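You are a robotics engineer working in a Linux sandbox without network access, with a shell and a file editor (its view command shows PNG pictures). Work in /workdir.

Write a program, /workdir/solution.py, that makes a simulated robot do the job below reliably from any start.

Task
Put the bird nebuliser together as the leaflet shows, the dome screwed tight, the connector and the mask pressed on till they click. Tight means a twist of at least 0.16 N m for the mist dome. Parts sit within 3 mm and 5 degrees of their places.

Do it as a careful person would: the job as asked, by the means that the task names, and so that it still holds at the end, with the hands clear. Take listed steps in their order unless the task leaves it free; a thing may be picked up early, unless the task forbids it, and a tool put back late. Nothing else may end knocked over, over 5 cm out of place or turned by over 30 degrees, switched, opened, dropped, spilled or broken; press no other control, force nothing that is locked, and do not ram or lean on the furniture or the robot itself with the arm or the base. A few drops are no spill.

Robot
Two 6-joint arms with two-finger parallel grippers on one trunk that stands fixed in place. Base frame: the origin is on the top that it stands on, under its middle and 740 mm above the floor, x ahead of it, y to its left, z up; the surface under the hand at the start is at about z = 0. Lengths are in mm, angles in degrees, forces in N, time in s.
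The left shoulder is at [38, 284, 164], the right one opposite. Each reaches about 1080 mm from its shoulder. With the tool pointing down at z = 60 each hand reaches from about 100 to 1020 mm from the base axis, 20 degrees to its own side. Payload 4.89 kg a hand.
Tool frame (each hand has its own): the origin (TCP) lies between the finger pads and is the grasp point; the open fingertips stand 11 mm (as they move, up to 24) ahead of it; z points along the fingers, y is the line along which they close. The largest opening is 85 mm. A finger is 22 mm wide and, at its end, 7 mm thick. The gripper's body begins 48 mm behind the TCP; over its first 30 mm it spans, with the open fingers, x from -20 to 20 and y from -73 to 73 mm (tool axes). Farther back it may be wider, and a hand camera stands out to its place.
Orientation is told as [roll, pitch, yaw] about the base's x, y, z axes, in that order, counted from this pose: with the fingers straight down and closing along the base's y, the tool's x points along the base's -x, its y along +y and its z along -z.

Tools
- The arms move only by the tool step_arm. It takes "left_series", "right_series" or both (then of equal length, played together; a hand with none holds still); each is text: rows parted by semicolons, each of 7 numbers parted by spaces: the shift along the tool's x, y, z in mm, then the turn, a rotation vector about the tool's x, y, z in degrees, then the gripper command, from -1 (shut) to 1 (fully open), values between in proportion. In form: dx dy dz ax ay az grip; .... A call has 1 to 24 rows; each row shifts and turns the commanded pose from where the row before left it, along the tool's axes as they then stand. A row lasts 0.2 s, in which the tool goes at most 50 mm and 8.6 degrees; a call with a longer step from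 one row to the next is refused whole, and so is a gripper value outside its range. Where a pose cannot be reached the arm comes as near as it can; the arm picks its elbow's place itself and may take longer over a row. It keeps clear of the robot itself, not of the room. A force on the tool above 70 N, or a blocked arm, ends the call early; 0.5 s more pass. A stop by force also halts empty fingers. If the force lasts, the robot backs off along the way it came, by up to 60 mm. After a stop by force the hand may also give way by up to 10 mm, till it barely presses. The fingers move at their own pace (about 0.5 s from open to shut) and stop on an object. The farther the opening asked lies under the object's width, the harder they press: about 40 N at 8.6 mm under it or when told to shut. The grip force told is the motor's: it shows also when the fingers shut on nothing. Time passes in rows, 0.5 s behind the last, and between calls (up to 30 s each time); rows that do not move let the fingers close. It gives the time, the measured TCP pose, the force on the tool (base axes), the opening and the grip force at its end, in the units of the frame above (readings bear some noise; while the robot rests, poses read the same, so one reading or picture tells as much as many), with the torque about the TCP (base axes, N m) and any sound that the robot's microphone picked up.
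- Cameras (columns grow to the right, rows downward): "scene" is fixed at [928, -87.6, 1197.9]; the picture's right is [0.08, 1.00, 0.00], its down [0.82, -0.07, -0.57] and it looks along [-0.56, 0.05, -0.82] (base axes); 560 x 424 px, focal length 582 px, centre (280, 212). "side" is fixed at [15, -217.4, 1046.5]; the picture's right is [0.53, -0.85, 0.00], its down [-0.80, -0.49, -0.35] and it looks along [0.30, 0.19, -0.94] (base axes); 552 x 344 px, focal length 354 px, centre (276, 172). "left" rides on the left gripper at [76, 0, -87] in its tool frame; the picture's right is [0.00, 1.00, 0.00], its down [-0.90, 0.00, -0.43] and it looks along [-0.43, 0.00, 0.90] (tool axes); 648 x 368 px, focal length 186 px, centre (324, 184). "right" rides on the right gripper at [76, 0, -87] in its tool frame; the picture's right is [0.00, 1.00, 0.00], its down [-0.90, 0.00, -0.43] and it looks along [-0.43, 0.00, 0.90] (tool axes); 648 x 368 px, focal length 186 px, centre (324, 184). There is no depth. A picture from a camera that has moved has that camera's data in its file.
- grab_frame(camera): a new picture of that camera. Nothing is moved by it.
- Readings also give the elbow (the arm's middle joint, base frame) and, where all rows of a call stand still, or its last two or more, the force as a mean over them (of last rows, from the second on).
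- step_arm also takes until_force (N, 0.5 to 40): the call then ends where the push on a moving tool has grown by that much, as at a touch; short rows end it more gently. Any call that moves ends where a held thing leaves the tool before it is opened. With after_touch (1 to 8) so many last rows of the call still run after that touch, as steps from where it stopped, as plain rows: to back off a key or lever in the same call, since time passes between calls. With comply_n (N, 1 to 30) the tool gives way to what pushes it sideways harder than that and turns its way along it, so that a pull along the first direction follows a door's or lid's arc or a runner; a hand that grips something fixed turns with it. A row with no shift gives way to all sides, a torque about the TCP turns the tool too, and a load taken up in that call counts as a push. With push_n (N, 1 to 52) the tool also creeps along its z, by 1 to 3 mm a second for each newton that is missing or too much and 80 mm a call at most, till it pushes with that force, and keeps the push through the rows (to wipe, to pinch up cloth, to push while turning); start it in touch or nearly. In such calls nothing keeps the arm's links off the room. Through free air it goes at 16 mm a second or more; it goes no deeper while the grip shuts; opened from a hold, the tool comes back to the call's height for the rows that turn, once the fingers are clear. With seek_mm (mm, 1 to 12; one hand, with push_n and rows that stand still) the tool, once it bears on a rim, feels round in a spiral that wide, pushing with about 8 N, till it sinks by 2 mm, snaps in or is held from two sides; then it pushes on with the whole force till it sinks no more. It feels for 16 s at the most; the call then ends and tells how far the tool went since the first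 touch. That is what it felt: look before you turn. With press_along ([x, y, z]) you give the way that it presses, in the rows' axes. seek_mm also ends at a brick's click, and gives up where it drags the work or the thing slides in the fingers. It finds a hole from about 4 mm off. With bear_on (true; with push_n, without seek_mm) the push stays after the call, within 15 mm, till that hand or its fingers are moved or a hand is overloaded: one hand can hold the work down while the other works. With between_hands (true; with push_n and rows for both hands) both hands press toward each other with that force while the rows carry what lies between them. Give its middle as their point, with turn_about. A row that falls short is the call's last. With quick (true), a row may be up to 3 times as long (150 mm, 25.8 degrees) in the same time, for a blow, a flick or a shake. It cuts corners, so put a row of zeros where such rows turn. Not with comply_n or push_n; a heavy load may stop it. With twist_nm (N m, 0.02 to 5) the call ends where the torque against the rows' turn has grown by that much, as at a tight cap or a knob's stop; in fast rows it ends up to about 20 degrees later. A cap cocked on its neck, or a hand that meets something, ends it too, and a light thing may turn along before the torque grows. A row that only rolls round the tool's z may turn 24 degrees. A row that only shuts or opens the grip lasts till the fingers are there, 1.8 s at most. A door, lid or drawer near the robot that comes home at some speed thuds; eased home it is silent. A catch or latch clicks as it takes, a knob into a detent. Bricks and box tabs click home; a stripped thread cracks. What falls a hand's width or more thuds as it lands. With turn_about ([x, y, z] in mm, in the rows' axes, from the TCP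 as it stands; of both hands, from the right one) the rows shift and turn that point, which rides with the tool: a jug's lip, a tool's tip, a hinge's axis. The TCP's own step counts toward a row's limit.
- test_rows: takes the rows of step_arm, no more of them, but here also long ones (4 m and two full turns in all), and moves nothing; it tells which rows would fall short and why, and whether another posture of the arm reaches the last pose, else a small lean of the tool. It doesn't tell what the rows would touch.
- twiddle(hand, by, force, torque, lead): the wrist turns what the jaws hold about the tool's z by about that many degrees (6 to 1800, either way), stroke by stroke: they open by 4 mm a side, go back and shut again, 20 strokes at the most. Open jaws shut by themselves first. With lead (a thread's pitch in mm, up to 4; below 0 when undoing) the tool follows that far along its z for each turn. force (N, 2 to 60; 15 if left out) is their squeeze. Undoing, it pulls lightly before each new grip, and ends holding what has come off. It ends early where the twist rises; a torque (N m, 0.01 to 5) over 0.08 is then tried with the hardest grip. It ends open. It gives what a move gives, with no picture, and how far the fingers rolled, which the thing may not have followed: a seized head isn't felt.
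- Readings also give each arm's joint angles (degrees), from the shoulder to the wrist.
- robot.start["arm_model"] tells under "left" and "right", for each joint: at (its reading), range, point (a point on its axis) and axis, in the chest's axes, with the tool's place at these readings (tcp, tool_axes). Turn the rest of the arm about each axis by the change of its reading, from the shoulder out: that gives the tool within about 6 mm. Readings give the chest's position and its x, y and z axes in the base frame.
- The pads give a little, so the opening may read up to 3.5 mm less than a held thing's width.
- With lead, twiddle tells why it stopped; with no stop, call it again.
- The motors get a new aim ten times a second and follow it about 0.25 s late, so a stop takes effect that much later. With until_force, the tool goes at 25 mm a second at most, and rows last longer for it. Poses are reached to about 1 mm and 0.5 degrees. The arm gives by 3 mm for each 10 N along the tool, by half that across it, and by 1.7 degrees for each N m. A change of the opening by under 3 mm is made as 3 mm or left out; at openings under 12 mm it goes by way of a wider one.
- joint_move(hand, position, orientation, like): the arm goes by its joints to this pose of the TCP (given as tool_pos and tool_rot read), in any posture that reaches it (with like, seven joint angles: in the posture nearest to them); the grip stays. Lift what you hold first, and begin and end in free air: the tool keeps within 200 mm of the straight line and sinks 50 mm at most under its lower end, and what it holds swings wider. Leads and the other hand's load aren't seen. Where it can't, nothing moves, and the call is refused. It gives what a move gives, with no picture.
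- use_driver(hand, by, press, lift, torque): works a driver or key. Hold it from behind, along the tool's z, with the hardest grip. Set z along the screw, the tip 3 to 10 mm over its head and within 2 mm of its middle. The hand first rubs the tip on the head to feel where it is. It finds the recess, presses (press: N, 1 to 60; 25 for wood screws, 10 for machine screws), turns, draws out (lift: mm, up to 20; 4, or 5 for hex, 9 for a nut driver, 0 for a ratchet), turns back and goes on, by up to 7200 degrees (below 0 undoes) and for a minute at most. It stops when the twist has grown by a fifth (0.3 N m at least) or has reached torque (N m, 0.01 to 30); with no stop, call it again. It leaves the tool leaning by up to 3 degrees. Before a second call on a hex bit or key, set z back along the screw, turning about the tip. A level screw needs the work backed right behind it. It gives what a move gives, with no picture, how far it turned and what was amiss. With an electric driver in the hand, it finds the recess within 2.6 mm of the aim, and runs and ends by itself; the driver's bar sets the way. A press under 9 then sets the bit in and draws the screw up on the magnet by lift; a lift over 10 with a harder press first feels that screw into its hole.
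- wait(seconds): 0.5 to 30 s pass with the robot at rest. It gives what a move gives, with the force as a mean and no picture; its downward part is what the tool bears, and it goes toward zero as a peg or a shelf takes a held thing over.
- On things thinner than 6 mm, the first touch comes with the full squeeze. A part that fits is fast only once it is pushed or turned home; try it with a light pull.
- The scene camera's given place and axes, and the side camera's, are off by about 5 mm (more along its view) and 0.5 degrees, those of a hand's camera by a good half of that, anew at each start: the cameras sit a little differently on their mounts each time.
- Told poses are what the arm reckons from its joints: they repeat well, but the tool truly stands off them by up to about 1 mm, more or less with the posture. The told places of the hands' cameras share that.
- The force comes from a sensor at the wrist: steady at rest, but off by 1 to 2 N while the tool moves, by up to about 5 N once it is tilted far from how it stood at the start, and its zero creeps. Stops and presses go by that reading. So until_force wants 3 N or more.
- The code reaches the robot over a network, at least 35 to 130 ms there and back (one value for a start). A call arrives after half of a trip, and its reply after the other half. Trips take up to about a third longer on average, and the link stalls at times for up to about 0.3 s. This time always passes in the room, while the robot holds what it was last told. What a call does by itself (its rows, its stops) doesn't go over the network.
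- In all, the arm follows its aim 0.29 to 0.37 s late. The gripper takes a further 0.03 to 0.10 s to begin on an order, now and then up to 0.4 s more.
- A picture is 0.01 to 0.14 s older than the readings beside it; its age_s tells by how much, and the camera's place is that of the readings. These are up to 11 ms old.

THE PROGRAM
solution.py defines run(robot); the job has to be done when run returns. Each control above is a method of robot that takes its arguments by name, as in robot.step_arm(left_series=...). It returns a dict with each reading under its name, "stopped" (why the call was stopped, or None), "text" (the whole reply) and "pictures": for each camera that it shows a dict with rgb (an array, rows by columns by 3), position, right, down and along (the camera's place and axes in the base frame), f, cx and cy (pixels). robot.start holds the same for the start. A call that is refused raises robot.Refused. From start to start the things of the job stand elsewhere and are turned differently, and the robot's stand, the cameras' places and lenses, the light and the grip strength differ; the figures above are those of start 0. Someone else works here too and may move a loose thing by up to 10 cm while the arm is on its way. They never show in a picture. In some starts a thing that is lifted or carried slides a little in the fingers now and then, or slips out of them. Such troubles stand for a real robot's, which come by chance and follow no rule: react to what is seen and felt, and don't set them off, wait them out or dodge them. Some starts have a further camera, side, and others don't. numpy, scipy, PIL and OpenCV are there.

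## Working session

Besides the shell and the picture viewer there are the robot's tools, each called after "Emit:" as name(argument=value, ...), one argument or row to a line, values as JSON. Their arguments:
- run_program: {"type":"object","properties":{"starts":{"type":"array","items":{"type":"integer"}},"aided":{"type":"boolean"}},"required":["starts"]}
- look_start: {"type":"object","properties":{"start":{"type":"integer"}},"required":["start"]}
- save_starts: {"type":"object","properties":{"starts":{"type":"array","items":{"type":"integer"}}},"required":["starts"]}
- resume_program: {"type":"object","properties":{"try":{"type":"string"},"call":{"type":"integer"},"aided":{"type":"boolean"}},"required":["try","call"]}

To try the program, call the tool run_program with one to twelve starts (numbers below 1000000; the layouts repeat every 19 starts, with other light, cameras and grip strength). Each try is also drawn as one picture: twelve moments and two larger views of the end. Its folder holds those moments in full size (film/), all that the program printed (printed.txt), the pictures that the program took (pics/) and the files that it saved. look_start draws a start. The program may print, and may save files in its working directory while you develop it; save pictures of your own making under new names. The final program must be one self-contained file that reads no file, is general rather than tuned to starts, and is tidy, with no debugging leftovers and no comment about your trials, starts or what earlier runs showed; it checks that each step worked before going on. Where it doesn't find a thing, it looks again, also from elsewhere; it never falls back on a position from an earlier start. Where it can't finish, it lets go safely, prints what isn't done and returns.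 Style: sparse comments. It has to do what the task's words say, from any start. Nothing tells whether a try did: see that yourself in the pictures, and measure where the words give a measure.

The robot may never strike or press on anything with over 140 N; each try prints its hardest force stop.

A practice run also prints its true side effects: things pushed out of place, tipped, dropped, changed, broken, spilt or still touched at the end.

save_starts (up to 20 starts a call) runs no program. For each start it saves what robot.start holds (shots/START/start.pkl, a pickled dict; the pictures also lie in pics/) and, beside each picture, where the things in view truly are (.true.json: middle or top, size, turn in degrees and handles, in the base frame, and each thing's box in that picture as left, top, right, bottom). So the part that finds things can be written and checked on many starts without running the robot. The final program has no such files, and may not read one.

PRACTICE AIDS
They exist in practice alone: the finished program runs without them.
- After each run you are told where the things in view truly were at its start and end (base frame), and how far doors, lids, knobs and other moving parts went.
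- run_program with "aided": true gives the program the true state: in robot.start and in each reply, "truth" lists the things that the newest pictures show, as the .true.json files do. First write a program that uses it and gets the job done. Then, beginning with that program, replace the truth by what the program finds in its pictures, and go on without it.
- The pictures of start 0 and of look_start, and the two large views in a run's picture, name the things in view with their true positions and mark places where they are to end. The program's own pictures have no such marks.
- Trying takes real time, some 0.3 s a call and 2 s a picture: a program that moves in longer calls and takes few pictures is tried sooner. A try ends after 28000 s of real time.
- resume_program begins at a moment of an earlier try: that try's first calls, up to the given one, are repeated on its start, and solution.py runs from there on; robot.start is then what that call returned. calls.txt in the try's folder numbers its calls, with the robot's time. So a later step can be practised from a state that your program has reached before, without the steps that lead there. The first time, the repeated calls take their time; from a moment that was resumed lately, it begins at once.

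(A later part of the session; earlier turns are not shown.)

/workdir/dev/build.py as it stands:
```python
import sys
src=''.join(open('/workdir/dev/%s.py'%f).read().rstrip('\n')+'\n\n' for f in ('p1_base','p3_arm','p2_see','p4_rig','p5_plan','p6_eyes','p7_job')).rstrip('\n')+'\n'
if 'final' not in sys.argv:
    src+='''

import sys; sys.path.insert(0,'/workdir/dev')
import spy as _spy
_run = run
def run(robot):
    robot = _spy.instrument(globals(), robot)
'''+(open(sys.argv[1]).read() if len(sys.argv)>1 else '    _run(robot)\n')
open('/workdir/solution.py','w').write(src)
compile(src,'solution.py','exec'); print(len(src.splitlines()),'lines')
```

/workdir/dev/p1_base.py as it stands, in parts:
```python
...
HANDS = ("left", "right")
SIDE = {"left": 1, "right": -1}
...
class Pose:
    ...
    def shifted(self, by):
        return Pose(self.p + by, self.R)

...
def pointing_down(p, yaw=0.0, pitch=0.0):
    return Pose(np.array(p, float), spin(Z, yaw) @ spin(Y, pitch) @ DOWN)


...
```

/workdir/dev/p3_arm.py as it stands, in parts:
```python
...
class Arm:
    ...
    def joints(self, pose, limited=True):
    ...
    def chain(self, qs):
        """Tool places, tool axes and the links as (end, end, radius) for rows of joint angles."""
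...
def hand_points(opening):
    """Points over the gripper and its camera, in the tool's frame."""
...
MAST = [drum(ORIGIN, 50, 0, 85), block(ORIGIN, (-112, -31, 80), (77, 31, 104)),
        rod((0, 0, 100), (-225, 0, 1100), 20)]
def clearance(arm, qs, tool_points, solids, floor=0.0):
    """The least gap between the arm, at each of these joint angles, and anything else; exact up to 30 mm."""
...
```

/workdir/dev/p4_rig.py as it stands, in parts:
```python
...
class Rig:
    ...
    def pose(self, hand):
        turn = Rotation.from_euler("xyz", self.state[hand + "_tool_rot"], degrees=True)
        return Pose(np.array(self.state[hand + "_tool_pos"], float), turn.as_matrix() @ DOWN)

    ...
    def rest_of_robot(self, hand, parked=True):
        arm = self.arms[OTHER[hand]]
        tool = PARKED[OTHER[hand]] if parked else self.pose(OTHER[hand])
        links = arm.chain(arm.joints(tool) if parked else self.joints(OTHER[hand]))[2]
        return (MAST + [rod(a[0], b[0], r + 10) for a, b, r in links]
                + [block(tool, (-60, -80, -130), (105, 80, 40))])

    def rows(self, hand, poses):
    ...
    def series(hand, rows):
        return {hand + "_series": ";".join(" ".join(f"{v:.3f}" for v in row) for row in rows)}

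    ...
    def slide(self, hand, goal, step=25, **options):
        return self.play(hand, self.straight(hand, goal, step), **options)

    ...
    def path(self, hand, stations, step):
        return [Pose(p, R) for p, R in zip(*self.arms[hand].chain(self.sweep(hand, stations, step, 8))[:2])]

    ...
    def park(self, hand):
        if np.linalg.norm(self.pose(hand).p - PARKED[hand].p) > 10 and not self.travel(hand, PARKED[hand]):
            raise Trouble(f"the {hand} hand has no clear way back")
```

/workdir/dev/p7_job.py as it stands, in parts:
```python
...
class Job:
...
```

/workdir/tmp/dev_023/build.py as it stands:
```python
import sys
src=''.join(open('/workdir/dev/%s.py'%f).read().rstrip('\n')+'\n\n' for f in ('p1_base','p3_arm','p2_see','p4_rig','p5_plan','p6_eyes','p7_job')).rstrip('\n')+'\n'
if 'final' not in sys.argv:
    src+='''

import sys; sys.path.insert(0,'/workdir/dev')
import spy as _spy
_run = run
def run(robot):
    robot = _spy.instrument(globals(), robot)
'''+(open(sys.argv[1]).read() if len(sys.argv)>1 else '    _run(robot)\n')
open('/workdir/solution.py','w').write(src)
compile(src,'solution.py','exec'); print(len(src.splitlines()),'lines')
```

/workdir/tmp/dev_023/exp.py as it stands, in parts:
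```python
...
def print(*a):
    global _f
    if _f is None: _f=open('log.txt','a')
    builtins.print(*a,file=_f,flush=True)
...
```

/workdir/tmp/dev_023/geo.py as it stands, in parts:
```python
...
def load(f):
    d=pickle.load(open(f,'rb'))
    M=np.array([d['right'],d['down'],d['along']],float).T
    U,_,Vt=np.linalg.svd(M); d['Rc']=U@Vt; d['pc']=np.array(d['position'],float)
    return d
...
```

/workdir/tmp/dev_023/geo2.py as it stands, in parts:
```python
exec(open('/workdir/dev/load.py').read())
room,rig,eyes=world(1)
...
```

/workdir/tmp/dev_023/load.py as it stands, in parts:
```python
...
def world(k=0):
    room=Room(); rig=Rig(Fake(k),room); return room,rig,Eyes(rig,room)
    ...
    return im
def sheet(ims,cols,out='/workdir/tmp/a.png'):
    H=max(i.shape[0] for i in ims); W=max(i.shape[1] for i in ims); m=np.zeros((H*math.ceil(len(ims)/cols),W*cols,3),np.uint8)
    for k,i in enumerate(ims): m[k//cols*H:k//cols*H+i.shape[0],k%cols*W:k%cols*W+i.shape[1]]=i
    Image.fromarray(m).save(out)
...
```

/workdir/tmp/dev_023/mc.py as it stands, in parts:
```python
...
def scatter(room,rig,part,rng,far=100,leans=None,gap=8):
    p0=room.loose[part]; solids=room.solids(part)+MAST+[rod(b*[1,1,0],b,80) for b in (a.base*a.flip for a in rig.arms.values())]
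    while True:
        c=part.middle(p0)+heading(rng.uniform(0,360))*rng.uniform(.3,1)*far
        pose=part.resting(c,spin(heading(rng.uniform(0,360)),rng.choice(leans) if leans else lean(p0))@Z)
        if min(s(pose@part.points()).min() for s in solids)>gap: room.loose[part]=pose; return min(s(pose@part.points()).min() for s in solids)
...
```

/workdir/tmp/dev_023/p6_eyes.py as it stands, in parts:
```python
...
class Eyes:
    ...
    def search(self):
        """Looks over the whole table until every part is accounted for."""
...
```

Emit:
run_program(
  starts=[20,23,25,26,28,29,30,31,33,35,36,37],
)

```text
start 20: the program ran to its end; ended at 524 s after 360 calls; force stops 0; side effects: none; picture: runs/024_start20/film.png
truly, at the start (base frame, mm): medicine cup middle [324.0, 234.0, 16.0], turned -136.0 degrees; mist baffle middle [230.0, -64.0, 13.0], turned 15.0 degrees; mist dome middle [384.0, -37.0, 29.0], turned 74.0 degrees; ribbed connector middle [194.0, 265.0, 15.0], turned -16.0 degrees; beak mask middle [263.0, -156.0, 30.0], turned 125.0 degrees; leaflet middle [541.0, 139.0, 133.0], turned -92.0 degrees
truly, at the end (base frame, mm): medicine cup middle [328.0, 60.0, 66.0], turned -164.0 degrees; mist baffle middle [328.0, 61.0, 88.0], turned 16.0 degrees; mist dome middle [328.0, 60.0, 91.0], turned -134.0 degrees; ribbed connector middle [328.0, 60.0, 140.0], turned 139.0 degrees; beak mask middle [328.0, 60.0, 181.0], turned 143.0 degrees
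The medicine cup is in place.
The mist baffle is in place.
Trying again: the mist dome is not where it was.
Trying again: the mist dome is not where it was.
The mist dome is in place.
The ribbed connector is in place.
The beak mask is in place.

start 23: the program ran to its end; ended at 503 s after 311 calls; force stops 0; side effects: none; picture: runs/024_start23/film.png
truly, at the start (base frame, mm): medicine cup middle [310.0, 183.0, 16.0], turned -20.0 degrees; mist baffle middle [392.0, -67.0, 13.0], turned -26.0 degrees; mist dome middle [352.0, -227.0, 29.0], turned 54.0 degrees; ribbed connector middle [235.0, -1.0, 15.0], turned 52.0 degrees; beak mask middle [180.0, -109.0, 30.0], turned 59.0 degrees; leaflet middle [608.0, -49.0, 133.0], turned -70.0 degrees
truly, at the end (base frame, mm): medicine cup middle [328.0, 11.0, 66.0], turned -21.0 degrees; mist baffle middle [328.0, 10.0, 88.0], turned -99.0 degrees; mist dome middle [328.0, 10.0, 91.0], turned -144.0 degrees; ribbed connector middle [328.0, 10.0, 140.0], turned 150.0 degrees; beak mask middle [328.0, 10.0, 181.0], turned 61.0 degrees
The medicine cup is in place.
The mist baffle is in place.
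The mist dome is in place.
The ribbed connector is in place.
The beak mask is in place.

start 25: the program ran to its end; ended at 446 s after 299 calls; force stops 0; side effects: neb tube is still touched; picture: runs/024_start25/film.png
truly, at the start (base frame, mm): medicine cup middle [187.0, 284.0, 16.0], turned 142.0 degrees; mist baffle middle [340.0, -192.0, 13.0], turned -72.0 degrees; mist dome middle [337.0, -311.0, 29.0], turned 178.0 degrees; ribbed connector middle [114.0, 133.0, 15.0], turned -38.0 degrees; beak mask middle [175.0, -196.0, 30.0], turned 36.0 degrees; leaflet middle [520.0, 18.0, 133.0], turned -89.0 degrees; leaflet middle [848.0, 10.0, 133.0], turned 90.0 degrees
truly, at the end (base frame, mm): medicine cup middle [228.0, 10.0, 66.0], turned -22.0 degrees; mist baffle middle [227.0, 10.0, 88.0], turned -43.0 degrees; mist dome middle [228.0, 10.0, 91.0], turned -118.0 degrees; ribbed connector middle [403.0, 519.0, 366.0], turned -178.0 degrees; beak mask middle [175.0, -196.0, 30.0], turned 36.0 degrees
The medicine cup is in place.
The mist baffle is in place.
The mist dome is in place.
Trying again: stopped in row 4 (left hand): the held thing left the tool.
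Trying again: left hand out of reach, approached as far as the arm can.
Trying again: left hand out of reach, approached as far as the arm can.
Trying again: left hand out of reach, approached as far as the arm can.
Trying again: left hand out of reach, approached as far as the arm can.
Trying again: left hand out of reach, approached as far as the arm can.
Trying again: left hand out of reach, approached as far as the arm can.
Trying again: left hand out of reach, approached as far as the arm can.
Trying again: left hand out of reach, approached as far as the arm can.
Trying again: left hand out of reach, approached as far as the arm can.
Stopped: the ribbed connector could not be fitted.
Not done: ribbed connector, beak mask
Not done: left hand out of reach, approached as far as the arm can.

start 26: the program ran to its end; ended at 463 s after 288 calls; force stops 0; side effects: none; picture: runs/024_start26/film.png
truly, at the start (base frame, mm): medicine cup middle [340.0, 220.0, 16.0], turned 156.0 degrees; mist baffle middle [286.0, 133.0, 13.0], turned -69.0 degrees; mist dome middle [380.0, -147.0, 29.0], turned -167.0 degrees; ribbed connector middle [219.0, 128.0, 15.0], turned 58.0 degrees; beak mask middle [165.0, -223.0, 30.0], turned 66.0 degrees; leaflet middle [545.0, -73.0, 133.0], turned -91.0 degrees
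truly, at the end (base frame, mm): medicine cup middle [278.0, -40.0, 66.0], turned 125.0 degrees; mist baffle middle [277.0, -40.0, 88.0], turned -22.0 degrees; mist dome middle [278.0, -40.0, 91.0], turned 145.0 degrees; ribbed connector middle [278.0, -40.0, 140.0], turned 124.0 degrees; beak mask middle [278.0, -40.0, 181.0], turned 111.0 degrees
The medicine cup is in place.
Trying again: the mist baffle is not where it was.
The mist baffle is in place.
The mist dome is in place.
The ribbed connector is in place.
The beak mask is in place.

start 28: the program ran to its end; ended at 447 s after 289 calls; force stops 0; side effects: none; picture: runs/024_start28/film.png
truly, at the start (base frame, mm): medicine cup middle [290.0, 195.0, 16.0], turned -48.0 degrees; mist baffle middle [287.0, -237.0, 13.0], turned 120.0 degrees; mist dome middle [79.0, -130.0, 29.0], turned -123.0 degrees; ribbed connector middle [132.0, 218.0, 15.0], turned 5.0 degrees; beak mask middle [446.0, -315.0, 30.0], turned 164.0 degrees; leaflet middle [465.0, 141.0, 133.0], turned -94.0 degrees; leaflet middle [898.0, 10.0, 133.0], turned 90.0 degrees
truly, at the end (base frame, mm): medicine cup middle [278.0, 10.0, 66.0], turned -79.0 degrees; mist baffle middle [279.0, 11.0, 88.0], turned 150.0 degrees; mist dome middle [278.0, 10.0, 91.0], turned -137.0 degrees; ribbed connector middle [278.0, 10.0, 140.0], turned 130.0 degrees; beak mask middle [278.0, 10.0, 181.0], turned -152.0 degrees
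The medicine cup is in place.
The mist baffle is in place.
The mist dome is in place.
The ribbed connector is in place.
The beak mask is in place.

start 29: the program ran to its end; ended at 470 s after 293 calls; force stops 0; side effects: none; picture: runs/024_start29/film.png
truly, at the start (base frame, mm): medicine cup middle [425.0, 146.0, 16.0], turned -85.0 degrees; mist baffle middle [111.0, 1.0, 13.0], turned 52.0 degrees; mist dome middle [322.0, -186.0, 29.0], turned -163.0 degrees; ribbed connector middle [197.0, 105.0, 15.0], turned -50.0 degrees; beak mask middle [205.0, -312.0, 30.0], turned -58.0 degrees; leaflet middle [606.0, 118.0, 133.0], turned -98.0 degrees
truly, at the end (base frame, mm): medicine cup middle [328.0, 11.0, 66.0], turned -122.0 degrees; mist baffle middle [328.0, 11.0, 88.0], turned -173.0 degrees; mist dome middle [328.0, 10.0, 91.0], turned -151.0 degrees; ribbed connector middle [328.0, 10.0, 140.0], turned 144.0 degrees; beak mask middle [328.0, 10.0, 181.0], turned 76.0 degrees
The medicine cup is in place.
The mist baffle is in place.
The mist dome is in place.
The ribbed connector is in place.
The beak mask is in place.

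start 30: the program ran to its end; ended at 496 s after 320 calls; force stops 0; side effects: none; picture: runs/024_start30/film.png
truly, at the start (base frame, mm): medicine cup middle [340.0, 379.0, 16.0], turned -95.0 degrees; mist baffle middle [117.0, -130.0, 13.0], turned -126.0 degrees; mist dome middle [83.0, 96.0, 29.0], turned 111.0 degrees; ribbed connector middle [204.0, 298.0, 15.0], turned -179.0 degrees; beak mask middle [290.0, -22.0, 30.0], turned -20.0 degrees; leaflet middle [516.0, 42.0, 133.0], turned -81.0 degrees
truly, at the end (base frame, mm): medicine cup middle [228.0, 60.0, 66.0], turned -154.0 degrees; mist baffle middle [228.0, 59.0, 88.0], turned -112.0 degrees; mist dome middle [228.0, 60.0, 91.0], turned 166.0 degrees; ribbed connector middle [228.0, 60.0, 140.0], turned 141.0 degrees; beak mask middle [228.0, 60.0, 181.0], turned 24.0 degrees
The medicine cup is in place.
The mist baffle is in place.
Trying again: left hand out of reach, approached as far as the arm can.
The mist dome is in place.
The ribbed connector is in place.
The beak mask is in place.

start 31: the program ran to its end; ended at 488 s after 320 calls; force stops 0; side effects: none; picture: runs/024_start31/film.png
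truly, at the start (base frame, mm): medicine cup middle [435.0, 290.0, 16.0], turned -164.0 degrees; mist baffle middle [546.0, -81.0, 13.0], turned -3.0 degrees; mist dome middle [229.0, 9.0, 29.0], turned -27.0 degrees; ribbed connector middle [179.0, 357.0, 15.0], turned -164.0 degrees; beak mask middle [388.0, -47.0, 30.0], turned -88.0 degrees; leaflet middle [593.0, 219.0, 133.0], turned -91.0 degrees
truly, at the end (base frame, mm): medicine cup middle [328.0, 110.0, 66.0], turned 164.0 degrees; mist baffle middle [329.0, 110.0, 88.0], turned 26.0 degrees; mist dome middle [328.0, 110.0, 91.0], turned -137.0 degrees; ribbed connector middle [328.0, 110.0, 140.0], turned 148.0 degrees; beak mask middle [328.0, 110.0, 181.0], turned -71.0 degrees
The medicine cup is in place.
The mist baffle is in place.
The mist dome is in place.
The ribbed connector is in place.
The beak mask is in place.

start 33: the program ran to its end; ended at 459 s after 286 calls; force stops 0; side effects: none; picture: runs/024_start33/film.png
truly, at the start (base frame, mm): medicine cup middle [424.0, 174.0, 16.0], turned -148.0 degrees; mist baffle middle [206.0, 138.0, 13.0], turned -130.0 degrees; mist dome middle [419.0, -78.0, 29.0], turned 157.0 degrees; ribbed connector middle [151.0, 270.0, 15.0], turned 36.0 degrees; beak mask middle [305.0, -83.0, 30.0], turned 163.0 degrees; leaflet middle [612.0, 103.0, 133.0], turned -84.0 degrees
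truly, at the end (base frame, mm): medicine cup middle [328.0, 59.0, 66.0], turned -178.0 degrees; mist baffle middle [328.0, 60.0, 88.0], turned -127.0 degrees; mist dome middle [328.0, 60.0, 91.0], turned -135.0 degrees; ribbed connector middle [328.0, 60.0, 140.0], turned 126.0 degrees; beak mask middle [328.0, 60.0, 181.0], turned 179.0 degrees
The medicine cup is in place.
The mist baffle is in place.
The mist dome is in place.
The ribbed connector is in place.
The beak mask is in place.

start 35: the program ran to its end; ended at 425 s after 277 calls; force stops 0; side effects: none; picture: runs/024_start35/film.png
truly, at the start (base frame, mm): medicine cup middle [284.0, -97.0, 16.0], turned 90.0 degrees; mist baffle middle [109.0, -48.0, 13.0], turned -110.0 degrees; mist dome middle [264.0, -190.0, 29.0], turned 107.0 degrees; ribbed connector middle [253.0, 389.0, 15.0], turned 14.0 degrees; beak mask middle [317.0, -314.0, 30.0], turned 52.0 degrees; leaflet middle [470.0, 31.0, 133.0], turned -91.0 degrees; leaflet middle [848.0, 10.0, 133.0], turned 90.0 degrees
truly, at the end (base frame, mm): medicine cup middle [228.0, 10.0, 66.0], turned 61.0 degrees; mist baffle middle [229.0, 10.0, 88.0], turned 159.0 degrees; mist dome middle [228.0, 10.0, 91.0], turned -129.0 degrees; ribbed connector middle [228.0, 10.0, 140.0], turned 130.0 degrees; beak mask middle [228.0, 10.0, 181.0], turned 96.0 degrees
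The medicine cup is in place.
The mist baffle is in place.
The mist dome is in place.
The ribbed connector is in place.
Trying again: the beak mask is not where it was.
The beak mask is in place.

start 36: the program ran to its end; ended at 870 s after 1147 calls; force stops 0; side effects: none; picture: runs/024_start36/film.png
truly, at the start (base frame, mm): medicine cup middle [91.0, 189.0, 16.0], turned -76.0 degrees; mist baffle middle [85.0, 48.0, 13.0], turned -57.0 degrees; mist dome middle [166.0, -158.0, 29.0], turned 26.0 degrees; ribbed connector middle [169.0, 232.0, 15.0], turned 63.0 degrees; beak mask middle [308.0, -91.0, 30.0], turned -61.0 degrees; leaflet middle [471.0, 61.0, 133.0], turned -90.0 degrees; leaflet middle [848.0, 10.0, 133.0], turned 90.0 degrees
truly, at the end (base frame, mm): medicine cup middle [91.0, 189.0, 16.0], turned -76.0 degrees; mist baffle middle [85.0, 48.0, 13.0], turned -57.0 degrees; mist dome middle [166.0, -158.0, 29.0], turned 26.0 degrees; ribbed connector middle [169.0, 232.0, 15.0], turned 63.0 degrees; beak mask middle [308.0, -91.0, 30.0], turned -61.0 degrees
Trying again: no hand can get at the medicine cup.
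Trying again: step_arm was refused: row 1 steps farther than a row can; nothing moved.
Trying again: no hand can get at the medicine cup.
Trying again: no hand can get at the medicine cup.
Trying again: step_arm was refused: row 1 steps farther than a row can; nothing moved.
Trying again: no hand can get at the medicine cup.
Trying again: no hand can get at the medicine cup.
Trying again: step_arm was refused: row 1 steps farther than a row can; nothing moved.
Trying again: no hand can get at the medicine cup.
Trying again: step_arm was refused: row 1 steps farther than a row can; nothing moved.
Stopped: the medicine cup could not be fitted.
Not done: medicine cup, mist baffle, mist dome, ribbed connector, beak mask
Not done: the left hand did not arrive.

start 37: the program ran to its end; ended at 417 s after 263 calls; force stops 0; side effects: none; picture: runs/024_start37/film.png
truly, at the start (base frame, mm): medicine cup middle [227.0, 122.0, 16.0], turned 32.0 degrees; mist baffle middle [440.0, -41.0, 13.0], turned 124.0 degrees; mist dome middle [167.0, -50.0, 29.0], turned -155.0 degrees; ribbed connector middle [421.0, 269.0, 15.0], turned -81.0 degrees; beak mask middle [369.0, -339.0, 30.0], turned -109.0 degrees; leaflet middle [619.0, 8.0, 133.0], turned -97.0 degrees
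truly, at the end (base frame, mm): medicine cup middle [328.0, -40.0, 66.0], turned 30.0 degrees; mist baffle middle [328.0, -41.0, 88.0], turned 95.0 degrees; mist dome middle [328.0, -40.0, 91.0], turned -147.0 degrees; ribbed connector middle [328.0, -40.0, 140.0], turned 147.0 degrees; beak mask middle [328.0, -40.0, 181.0], turned -51.0 degrees
The medicine cup is in place.
The mist baffle is in place.
The mist dome is in place.
The ribbed connector is in place.
The beak mask is in place.
```

```bash
cd /workdir && cp solution.py tmp/final_024.py && tail -45 runs/024_start25/calls.txt | tr '\n' ';' | cut -c1-1500; ls runs/024_start25/pics | tail -8
```

```text
255 396.1 s wait;256 396.2 s grab_frame;257 397.7 s test_rows;258 401.4 s step_arm;259 401.5 s test_rows;260 402.6 s wait;261 402.7 s grab_frame;262 403.6 s step_arm;263 406.3 s step_arm;264 407.4 s wait;265 407.5 s grab_frame;266 408.6 s step_arm;267 410.1 s step_arm;268 410.3 s test_rows;269 413.9 s step_arm;270 415.8 s step_arm;271 416.0 s test_rows;272 416.9 s step_arm;273 418.8 s step_arm;274 418.9 s test_rows;275 419.8 s step_arm;276 421.7 s step_arm;277 421.8 s test_rows;278 422.7 s step_arm;279 424.6 s step_arm;280 424.7 s test_rows;281 425.6 s step_arm;282 427.5 s step_arm;283 427.6 s test_rows;284 428.5 s step_arm;285 430.4 s step_arm;286 430.5 s test_rows;287 431.4 s step_arm;288 433.3 s step_arm;289 433.4 s test_rows;290 434.3 s step_arm;291 436.2 s step_arm;292 436.3 s test_rows;293 437.2 s step_arm;294 439.1 s step_arm;295 439.2 s test_rows;296 440.1 s step_arm;297 442.0 s step_arm;298 442.1 s test_rows;299 446.2 s step_arm;
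288_left.json
288_left.png
292_left.json
292_left.png
297_left.json
297_left.png
301_left.json
301_left.png
```

View /workdir/runs/024_start25/film.png

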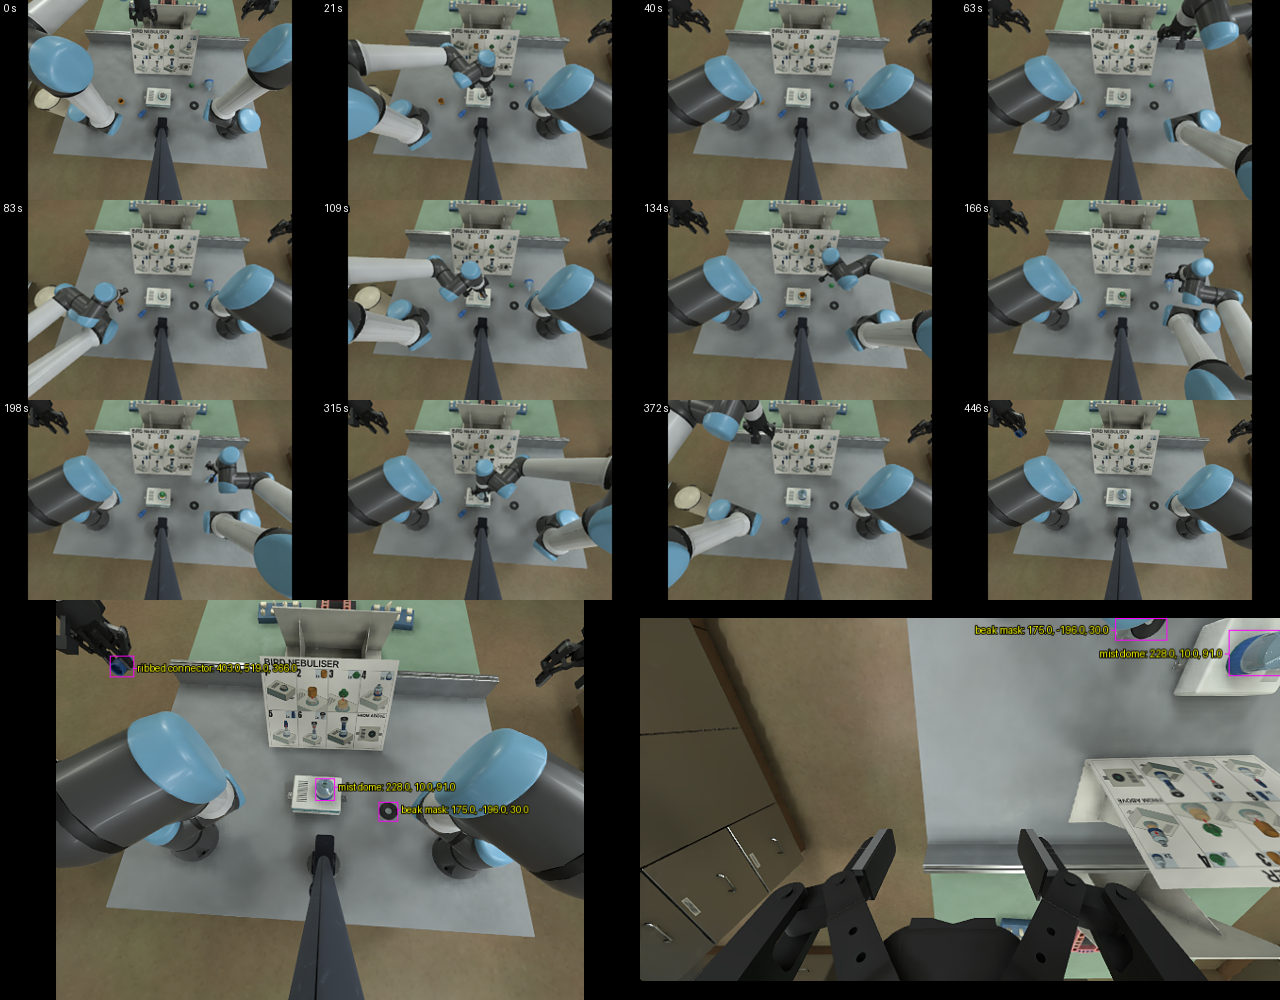

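```bash
cd /workdir && cat > tmp/probe.py <<'E'
    import pickle
    job = Job(robot); rig = job.rig
    for hand in HANDS:
        at = rig.pose(hand); rig.slide(hand, at.shifted(max(390 - at.p[2], 0) * Z), step=45)
    for hand in HANDS: rig.park(hand)
    rng = np.random.default_rng(int(abs(robot.start['left_tool_pos'][0])*10)); out=[]
    t0=__import__('time').time()
    while len(out) < 1500:
        hand = HANDS[rng.integers(2)]; arm = rig.arms[hand]
        p = rng.uniform([0,-150,10],[420,620,230])*[1,SIDE[hand],1]
        if rng.uniform()<0.6: p[2]=rng.uniform(10,60)
        tool = pointing_down(p, rng.uniform(0,360), rng.uniform(-62,62) if rng.uniform()<.7 else rng.uniform(-15,15))
        q = arm.joints(tool)
        if q is None: continue
        gap = clearance(arm, q, hand_points(85), rig.rest_of_robot(hand), -100)[0]
        if gap < -25 or gap > 70 and rng.uniform()<0.9: continue
        up = arm.joints(tool.shifted(150*Z), limited=False)
        poses = rig.path(hand, [rig.joints(hand), up, q], 45)
        sparse = poses[::-math.ceil(len(poses)/20)][::-1]
        try: r = robot.r.test_rows(**rig.series(hand, rig.rows(hand, sparse)))
        except robot.Refused as e: print('refused', e); continue
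        out.append((hand, tool.p, tool.R, q, len(sparse), {k:v for k,v in r.items() if k!='pictures'}))
    pickle.dump(out, open('probe.pkl','wb')); print(__import__('time').time()-t0)
E
python3 dev/build.py tmp/probe.py
```

```text
1501 lines
```

Emit:
run_program(
  starts=[0,1,2,3],
  aided=true,
)

```text
start 0: the program ran to its end; ended at 102 s after 1506 calls; force stops 0; side effects: none; picture: runs/025_start0/film.png
truly, at the start (base frame, mm): medicine cup middle [428.0, 89.0, 16.0], turned 155.0 degrees; mist baffle middle [244.0, -172.0, 13.0], turned 22.0 degrees; mist dome middle [127.0, -14.0, 29.0], turned 129.0 degrees; ribbed connector middle [307.0, 281.0, 15.0], turned 25.0 degrees; beak mask middle [410.0, -330.0, 30.0], turned -117.0 degrees; leaflet middle [582.0, -63.0, 133.0], turned -91.0 degrees
truly, at the end (base frame, mm): medicine cup middle [428.0, 89.0, 16.0], turned 155.0 degrees; mist baffle middle [244.0, -172.0, 13.0], turned 22.0 degrees; mist dome middle [127.0, -14.0, 29.0], turned 129.0 degrees; ribbed connector middle [307.0, 281.0, 15.0], turned 25.0 degrees; beak mask middle [410.0, -330.0, 30.0], turned -117.0 degrees
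212.22496509552002

start 1: the program ran to its end; ended at 87 s after 1506 calls; force stops 0; side effects: none; picture: runs/025_start1/film.png
truly, at the start (base frame, mm): medicine cup middle [324.0, 234.0, 16.0], turned -136.0 degrees; mist baffle middle [230.0, -64.0, 13.0], turned 15.0 degrees; mist dome middle [384.0, -37.0, 29.0], turned 74.0 degrees; ribbed connector middle [194.0, 265.0, 15.0], turned -16.0 degrees; beak mask middle [263.0, -156.0, 30.0], turned 125.0 degrees; leaflet middle [541.0, 139.0, 133.0], turned -92.0 degrees
truly, at the end (base frame, mm): medicine cup middle [324.0, 234.0, 16.0], turned -136.0 degrees; mist baffle middle [230.0, -64.0, 13.0], turned 15.0 degrees; mist dome middle [384.0, -37.0, 29.0], turned 74.0 degrees; ribbed connector middle [194.0, 265.0, 15.0], turned -16.0 degrees; beak mask middle [263.0, -156.0, 30.0], turned 125.0 degrees
201.08737778663635

start 2: the program ran to its end; ended at 117 s after 1506 calls; force stops 0; side effects: none; picture: runs/025_start2/film.png
truly, at the start (base frame, mm): medicine cup middle [381.0, 181.0, 16.0], turned -77.0 degrees; mist baffle middle [357.0, -265.0, 13.0], turned 141.0 degrees; mist dome middle [289.0, -146.0, 29.0], turned -132.0 degrees; ribbed connector middle [408.0, 338.0, 15.0], turned -108.0 degrees; beak mask middle [411.0, -114.0, 30.0], turned 99.0 degrees; leaflet middle [573.0, -124.0, 133.0], turned -90.0 degrees
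truly, at the end (base frame, mm): medicine cup middle [381.0, 181.0, 16.0], turned -77.0 degrees; mist baffle middle [357.0, -265.0, 13.0], turned 141.0 degrees; mist dome middle [289.0, -146.0, 29.0], turned -132.0 degrees; ribbed connector middle [408.0, 338.0, 15.0], turned -108.0 degrees; beak mask middle [411.0, -114.0, 30.0], turned 99.0 degrees
222.604798078537

start 3: the program ran to its end; ended at 195 s after 1506 calls; force stops 0; side effects: none; picture: runs/025_start3/film.png
truly, at the start (base frame, mm): medicine cup middle [338.0, 280.0, 16.0], turned 89.0 degrees; mist baffle middle [294.0, -146.0, 13.0], turned 107.0 degrees; mist dome middle [136.0, -177.0, 29.0], turned 0.0 degrees; ribbed connector middle [261.0, 308.0, 15.0], turned -6.0 degrees; beak mask middle [147.0, -263.0, 30.0], turned 76.0 degrees; leaflet middle [507.0, -44.0, 133.0], turned -76.0 degrees
truly, at the end (base frame, mm): medicine cup middle [338.0, 280.0, 16.0], turned 89.0 degrees; mist baffle middle [294.0, -146.0, 13.0], turned 107.0 degrees; mist dome middle [136.0, -177.0, 29.0], turned 0.0 degrees; ribbed connector middle [261.0, 308.0, 15.0], turned -6.0 degrees; beak mask middle [147.0, -263.0, 30.0], turned 76.0 degrees
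277.2657494544983
```

```bash
cd /workdir && cp tmp/final_024.py solution.py && cat > tmp/t.py <<'E'
exec(open('/workdir/dev/load.py').read())
import re,collections
D=[]
for k in range(4):
    room,rig,eyes=world(k)
    for hand,p,R,q,n,r in pickle.load(open('/workdir/runs/025_start%d/probe.pkl'%k,'rb')):
        D.append(dict(k=k,hand=hand,p=p,R=R,q=q,n=n,r=r))
print(D[0]['r'])
c=collections.Counter()
for d in D:
    t=d['r']['text']
    c[re.sub(r'[-0-9., ]+',' ',t)[:170]]+=1
for a,b in c.most_common(25): print(b,a)
print([d['r'] for d in D if 'short' in d['r']['text']][:2])
pickle.dump(D,open('/workdir/tmp/probe_all.pkl','wb'))
E
python3 tmp/t.py
```

```text
{'stopped': None, 'text': 'every row is in reach', 'every row is in reach': '', 'truth': [{'name': 'medicine cup', 'centre': [428.0, 89.0, 16.0], 'size': [38.0, 38.0, 32.0], 'yaw': 155.0, 'tilt': 0, 'foot_top_z': [0.0, 32.0]}, {'name': 'mist baffle', 'centre': [244.0, -172.0, 13.0], 'size': [38.0, 38.0, 25.0], 'yaw': 22.0, 'tilt': 0, 'foot_top_z': [0.0, 25.0]}, {'name': 'mist dome', 'centre': [127.0, -14.0, 29.0], 'size': [57.0, 57.0, 74.0], 'yaw': 129.0, 'tilt': 90, 'foot_top_z': [0.0, 57.0]}, {'name': 'ribbed connector', 'centre': [307.0, 281.0, 15.0], 'size': [30.0, 30.0, 56.0], 'yaw': 25.0, 'tilt': 90, 'foot_top_z': [0.0, 30.0]}, {'name': 'beak mask', 'centre': [410.0, -330.0, 30.0], 'size': [58.0, 58.0, 59.0], 'yaw': -117.0, 'tilt': 0, 'foot_top_z': [0.0, 59.0]}]}
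4326 every row is in reach
525 left hand would fall short: row (row : the arm would meet the robot's body; short by mm and degrees; no clear posture reaches the last pose from here; it does with the to
444 right hand would fall short: row (row : the arm would meet the robot's body; short by mm and degrees; no clear posture reaches the last pose from here; it does with the t
114 left hand would fall short: row (row : the arm would meet the other arm; short by mm and degrees; another posture of the arm reaches the last pose)
110 right hand would fall short: row (row : the arm would meet the other arm; short by mm and degrees; another posture of the arm reaches the last pose)
109 left hand would fall short: row (row : the arm would meet the robot's body; short by mm and degrees; no clear posture reaches the last pose from here)
103 right hand would fall short: row (row : the arm would meet the robot's body; short by mm and degrees; no clear posture reaches the last pose from here)
67 left hand would fall short: row (row : the arm would meet the robot's body; short by mm and degrees; another posture of the arm reaches the last pose)
65 left hand would fall short: row (row : the arm would meet the other arm; short by mm and degrees; no clear posture reaches the last pose from here; it does with the tool 
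63 right hand would fall short: row (row : the arm would meet the robot's body; short by mm and degrees; another posture of the arm reaches the last pose)
62 right hand would fall short: row (row : the arm would meet the other arm; short by mm and degrees; no clear posture reaches the last pose from here; it does with the tool
7 right hand would fall short: row (row : the arm would meet the other arm; short by mm and degrees; no clear posture reaches the last pose from here)
5 left hand would fall short: row (row : the arm would meet the other arm; short by mm and degrees; no clear posture reaches the last pose from here)
[{'stopped': None, 'text': "right hand would fall short: row 15 (row 15: the arm would meet the robot's body; short by 9.0 mm and 0.0 degrees; no clear posture reaches the last pose from here; it does with the tool turned by [-10.0, -11.0, -4.0] degrees about the base axes)", 'right hand would fall short': "row 15 (row 15: the arm would meet the robot's body; short by 9.0 mm and 0.0 degrees; no clear posture reaches the last pose from here; it does with the tool turned by [-10.0, -11.0, -4.0] degrees about the base axes)", 'truth': [{'name': 'medicine cup', 'centre': [428.0, 89.0, 16.0], 'size': [38.0, 38.0, 32.0], 'yaw': 155.0, 'tilt': 0, 'foot_top_z': [0.0, 32.0]}, {'name': 'mist baffle', 'centre': [244.0, -172.0, 13.0], 'size': [38.0, 38.0, 25.0], 'yaw': 22.0, 'tilt': 0, 'foot_top_z': [0.0, 25.0]}, {'name': 'mist dome', 'centre': [127.0, -14.0, 29.0], 'size': [57.0, 57.0, 74.0], 'yaw': 129.0, 'tilt': 90, 'foot_top_z': [0.0, 57.0]}, {'name': 'ribbed connector', 'centre': [307.0, 281.0, 15.0], 'size': [30.0, 30.0, 56.0], 'yaw': 25.0, 'tilt': 90, 'foot_top_z': [0.0, 30.0]}, {'name': 'beak mask', 'centre': [410.0, -330.0, 30.0], 'size': [58.0, 58.0, 59.0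], 'yaw': -117.0, 'tilt': 0, 'foot_top_z': [0.0, 59.0]}]}, {'stopped': None, 'text': "left hand would fall short: row 12 (row 12: the arm would meet the robot's body; short by 60.0 mm and 0.0 degrees; no clear posture reaches the last pose from here)", 'left hand would fall short': "row 12 (row 12: the arm would meet the robot's body; short by 60.0 mm and 0.0 degrees; no clear posture reaches the last pose from here)", 'truth': [{'name': 'medicine cup', 'centre': [428.0, 89.0, 16.0], 'size': [38.0, 38.0, 32.0], 'yaw': 155.0, 'tilt': 0, 'foot_top_z': [0.0, 32.0]}, {'name': 'mist baffle', 'centre': [244.0, -172.0, 13.0], 'size': [38.0, 38.0, 25.0], 'yaw': 22.0, 'tilt': 0, 'foot_top_z': [0.0, 25.0]}, {'name': 'mist dome', 'centre': [127.0, -14.0, 29.0], 'size': [57.0, 57.0, 74.0], 'yaw': 129.0, 'tilt': 90, 'foot_top_z': [0.0, 57.0]}, {'name': 'ribbed connector', 'centre': [307.0, 281.0, 15.0], 'size': [30.0, 30.0, 56.0], 'yaw': 25.0, 'tilt': 90, 'foot_top_z': [0.0, 30.0]}, {'name': 'beak mask', 'centre': [410.0, -330.0, 30.0], 'size': [58.0, 58.0, 59.0], 'yaw': -117.0, 'tilt': 0, 'foot_top_z': [0.0, 59.0]}]}]
```

```bash
cd /workdir && cat > tmp/t.py <<'E'
exec(open('/workdir/dev/load.py').read())
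import re,collections
D=pickle.load(open('/workdir/tmp/probe_all.pkl','rb'))
W={k:world(k) for k in range(4)}
rows=[]
for d in D:
    t=d['r']['text']; rig=W[d['k']][1]; arm=rig.arms[d['hand']]
    m=re.search(r'short: row ([\d, ]+) \(row (\d+): the arm would meet the (\w+)[^;]*; short by ([\d.]+)',t)
    d['rows']=[int(a) for a in m[1].replace(',',' ').split()] if m else []
    d['why']=m[3] if m else ''; d['by']=float(m[4]) if m else 0
    d['last']=d['n'] in d['rows']
    p,R,L=arm.chain(d['q']); f=arm.flip
    d['L']=[(a[0]*f,b[0]*f,r) for a,b,r in L]; d['P']=d['p']*f
    d['gap']=clearance(arm,d['q'],hand_points(85),rig.rest_of_robot(d['hand']),-100)[0]
    d['mast']=clearance(arm,d['q'],hand_points(85),MAST,-100)[0]
    d['self']=clearance(arm,d['q'],hand_points(85),[],-100)[0]
pickle.dump(D,open('/workdir/tmp/probe_all.pkl','wb'))
print(collections.Counter((d['why'],d['last']) for d in D))
import matplotlib; matplotlib.use('Agg'); import matplotlib.pyplot as plt
fig,ax=plt.subplots(2,3,figsize=(18,11))
def sc(a,f,t):
    for sel,c in ((lambda d:not d['last'],'g'),(lambda d:d['last'] and d['why']=='robot','r'),(lambda d:d['last'] and d['why']=='other','b')):
        v=np.array([f(d) for d in D if sel(d)]); a.scatter(v[:,0],v[:,1],s=3,c=c)
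    a.set_title(t)
sc(ax[0,0],lambda d:d['P'][:2],'tcp xy'); sc(ax[0,1],lambda d:(d['q'][2],d['gap']),'q3 gap'); sc(ax[0,2],lambda d:d['L'][4][1][:2],'wrist xy')
sc(ax[1,0],lambda d:d['L'][6][1][:2],'centre xy'); sc(ax[1,1],lambda d:(d['P']-100*d['R'][:,2]*[1,-1 if d['hand']=='left' else 1,1])[:2],'palm xy'); sc(ax[1,2],lambda d:(d['self'],d['mast']),'self mast')
plt.tight_layout(); plt.savefig('/workdir/tmp/a.png',dpi=75)
E
python3 tmp/t.py
```

```text
Counter({('', False): 4326, ('robot', True): 1258, ('other', True): 296, ('other', False): 67, ('robot', False): 53})Traceback (most recent call last):
  File "/workdir/tmp/t.py", line 19, in <module>
    import matplotlib; matplotlib.use('Agg'); import matplotlib.pyplot as plt
    ^^^^^^^^^^^^^^^^^
ModuleNotFoundError: No module named 'matplotlib'
```

View /workdir/tmp/a.png

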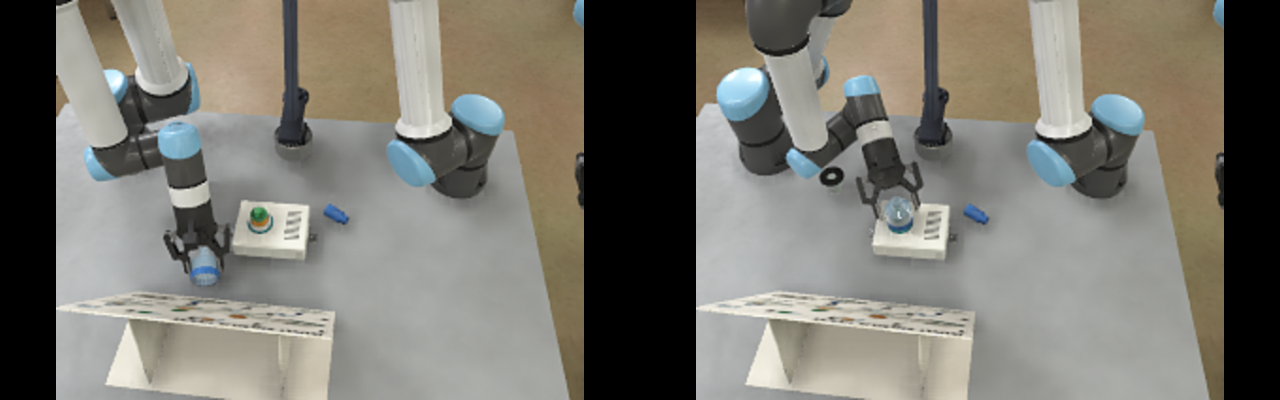

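```bash
cd /workdir && cat >> dev/load.py <<'E'
def scatter(groups,title='',size=420):
    allv=np.concatenate([g for g,_ in groups if len(g)]); lo,hi=allv.min(0),allv.max(0); im=np.full((size,size,3),255,np.uint8)
    q=lambda v:(int(30+(v[0]-lo[0])/(hi[0]-lo[0])*(size-40)),int(size-20-(v[1]-lo[1])/(hi[1]-lo[1])*(size-40)))
    for ax in (0,1):
        st=10**math.floor(math.log10((hi[ax]-lo[ax])/2)); st*=2 if (hi[ax]-lo[ax])/st>10 else 1
        for t in np.arange(math.ceil(lo[ax]/st)*st,hi[ax],st):
            a,b=lo.copy(),hi.copy(); a[ax]=b[ax]=t; cv2.line(im,q(a),q(b),(220,220,220),1); x,y=q(a); cv2.putText(im,'%g'%t,(x-10,y+14) if ax==0 else (0,y+4),0,0.35,(0,0,0))
    for g,c in groups:
        for v in g: cv2.circle(im,q(v),1,c,-1)
    cv2.putText(im,title,(40,14),0,0.5,(0,0,0)); return im
E
cat > tmp/t2.py <<'E'
exec(open('/workdir/dev/load.py').read())
D=pickle.load(open('/workdir/tmp/probe_all.pkl','rb'))
def sc(f,t):
    return scatter([(np.array([f(d) for d in D if sel(d)]),c) for sel,c in ((lambda d:not d['last'],(0,170,0)),(lambda d:d['last'] and d['why']=='robot',(255,0,0)),(lambda d:d['last'] and d['why']=='other',(0,0,255)))],t)
sheet([sc(lambda d:d['P'][:2],'tcp xy'),sc(lambda d:(d['q'][2],min(d['gap'],100)),'q3 gap'),sc(lambda d:d['L'][4][1][:2],'wrist xy'),
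sc(lambda d:d['L'][6][1][:2],'centre xy'),sc(lambda d:(d['q'][3],d['q'][4]),'q4 q5'),sc(lambda d:(min(d['self'],100),min(d['mast'],150)),'self mast')],3)
E
python3 tmp/t2.py
```

```text
(no output)
```

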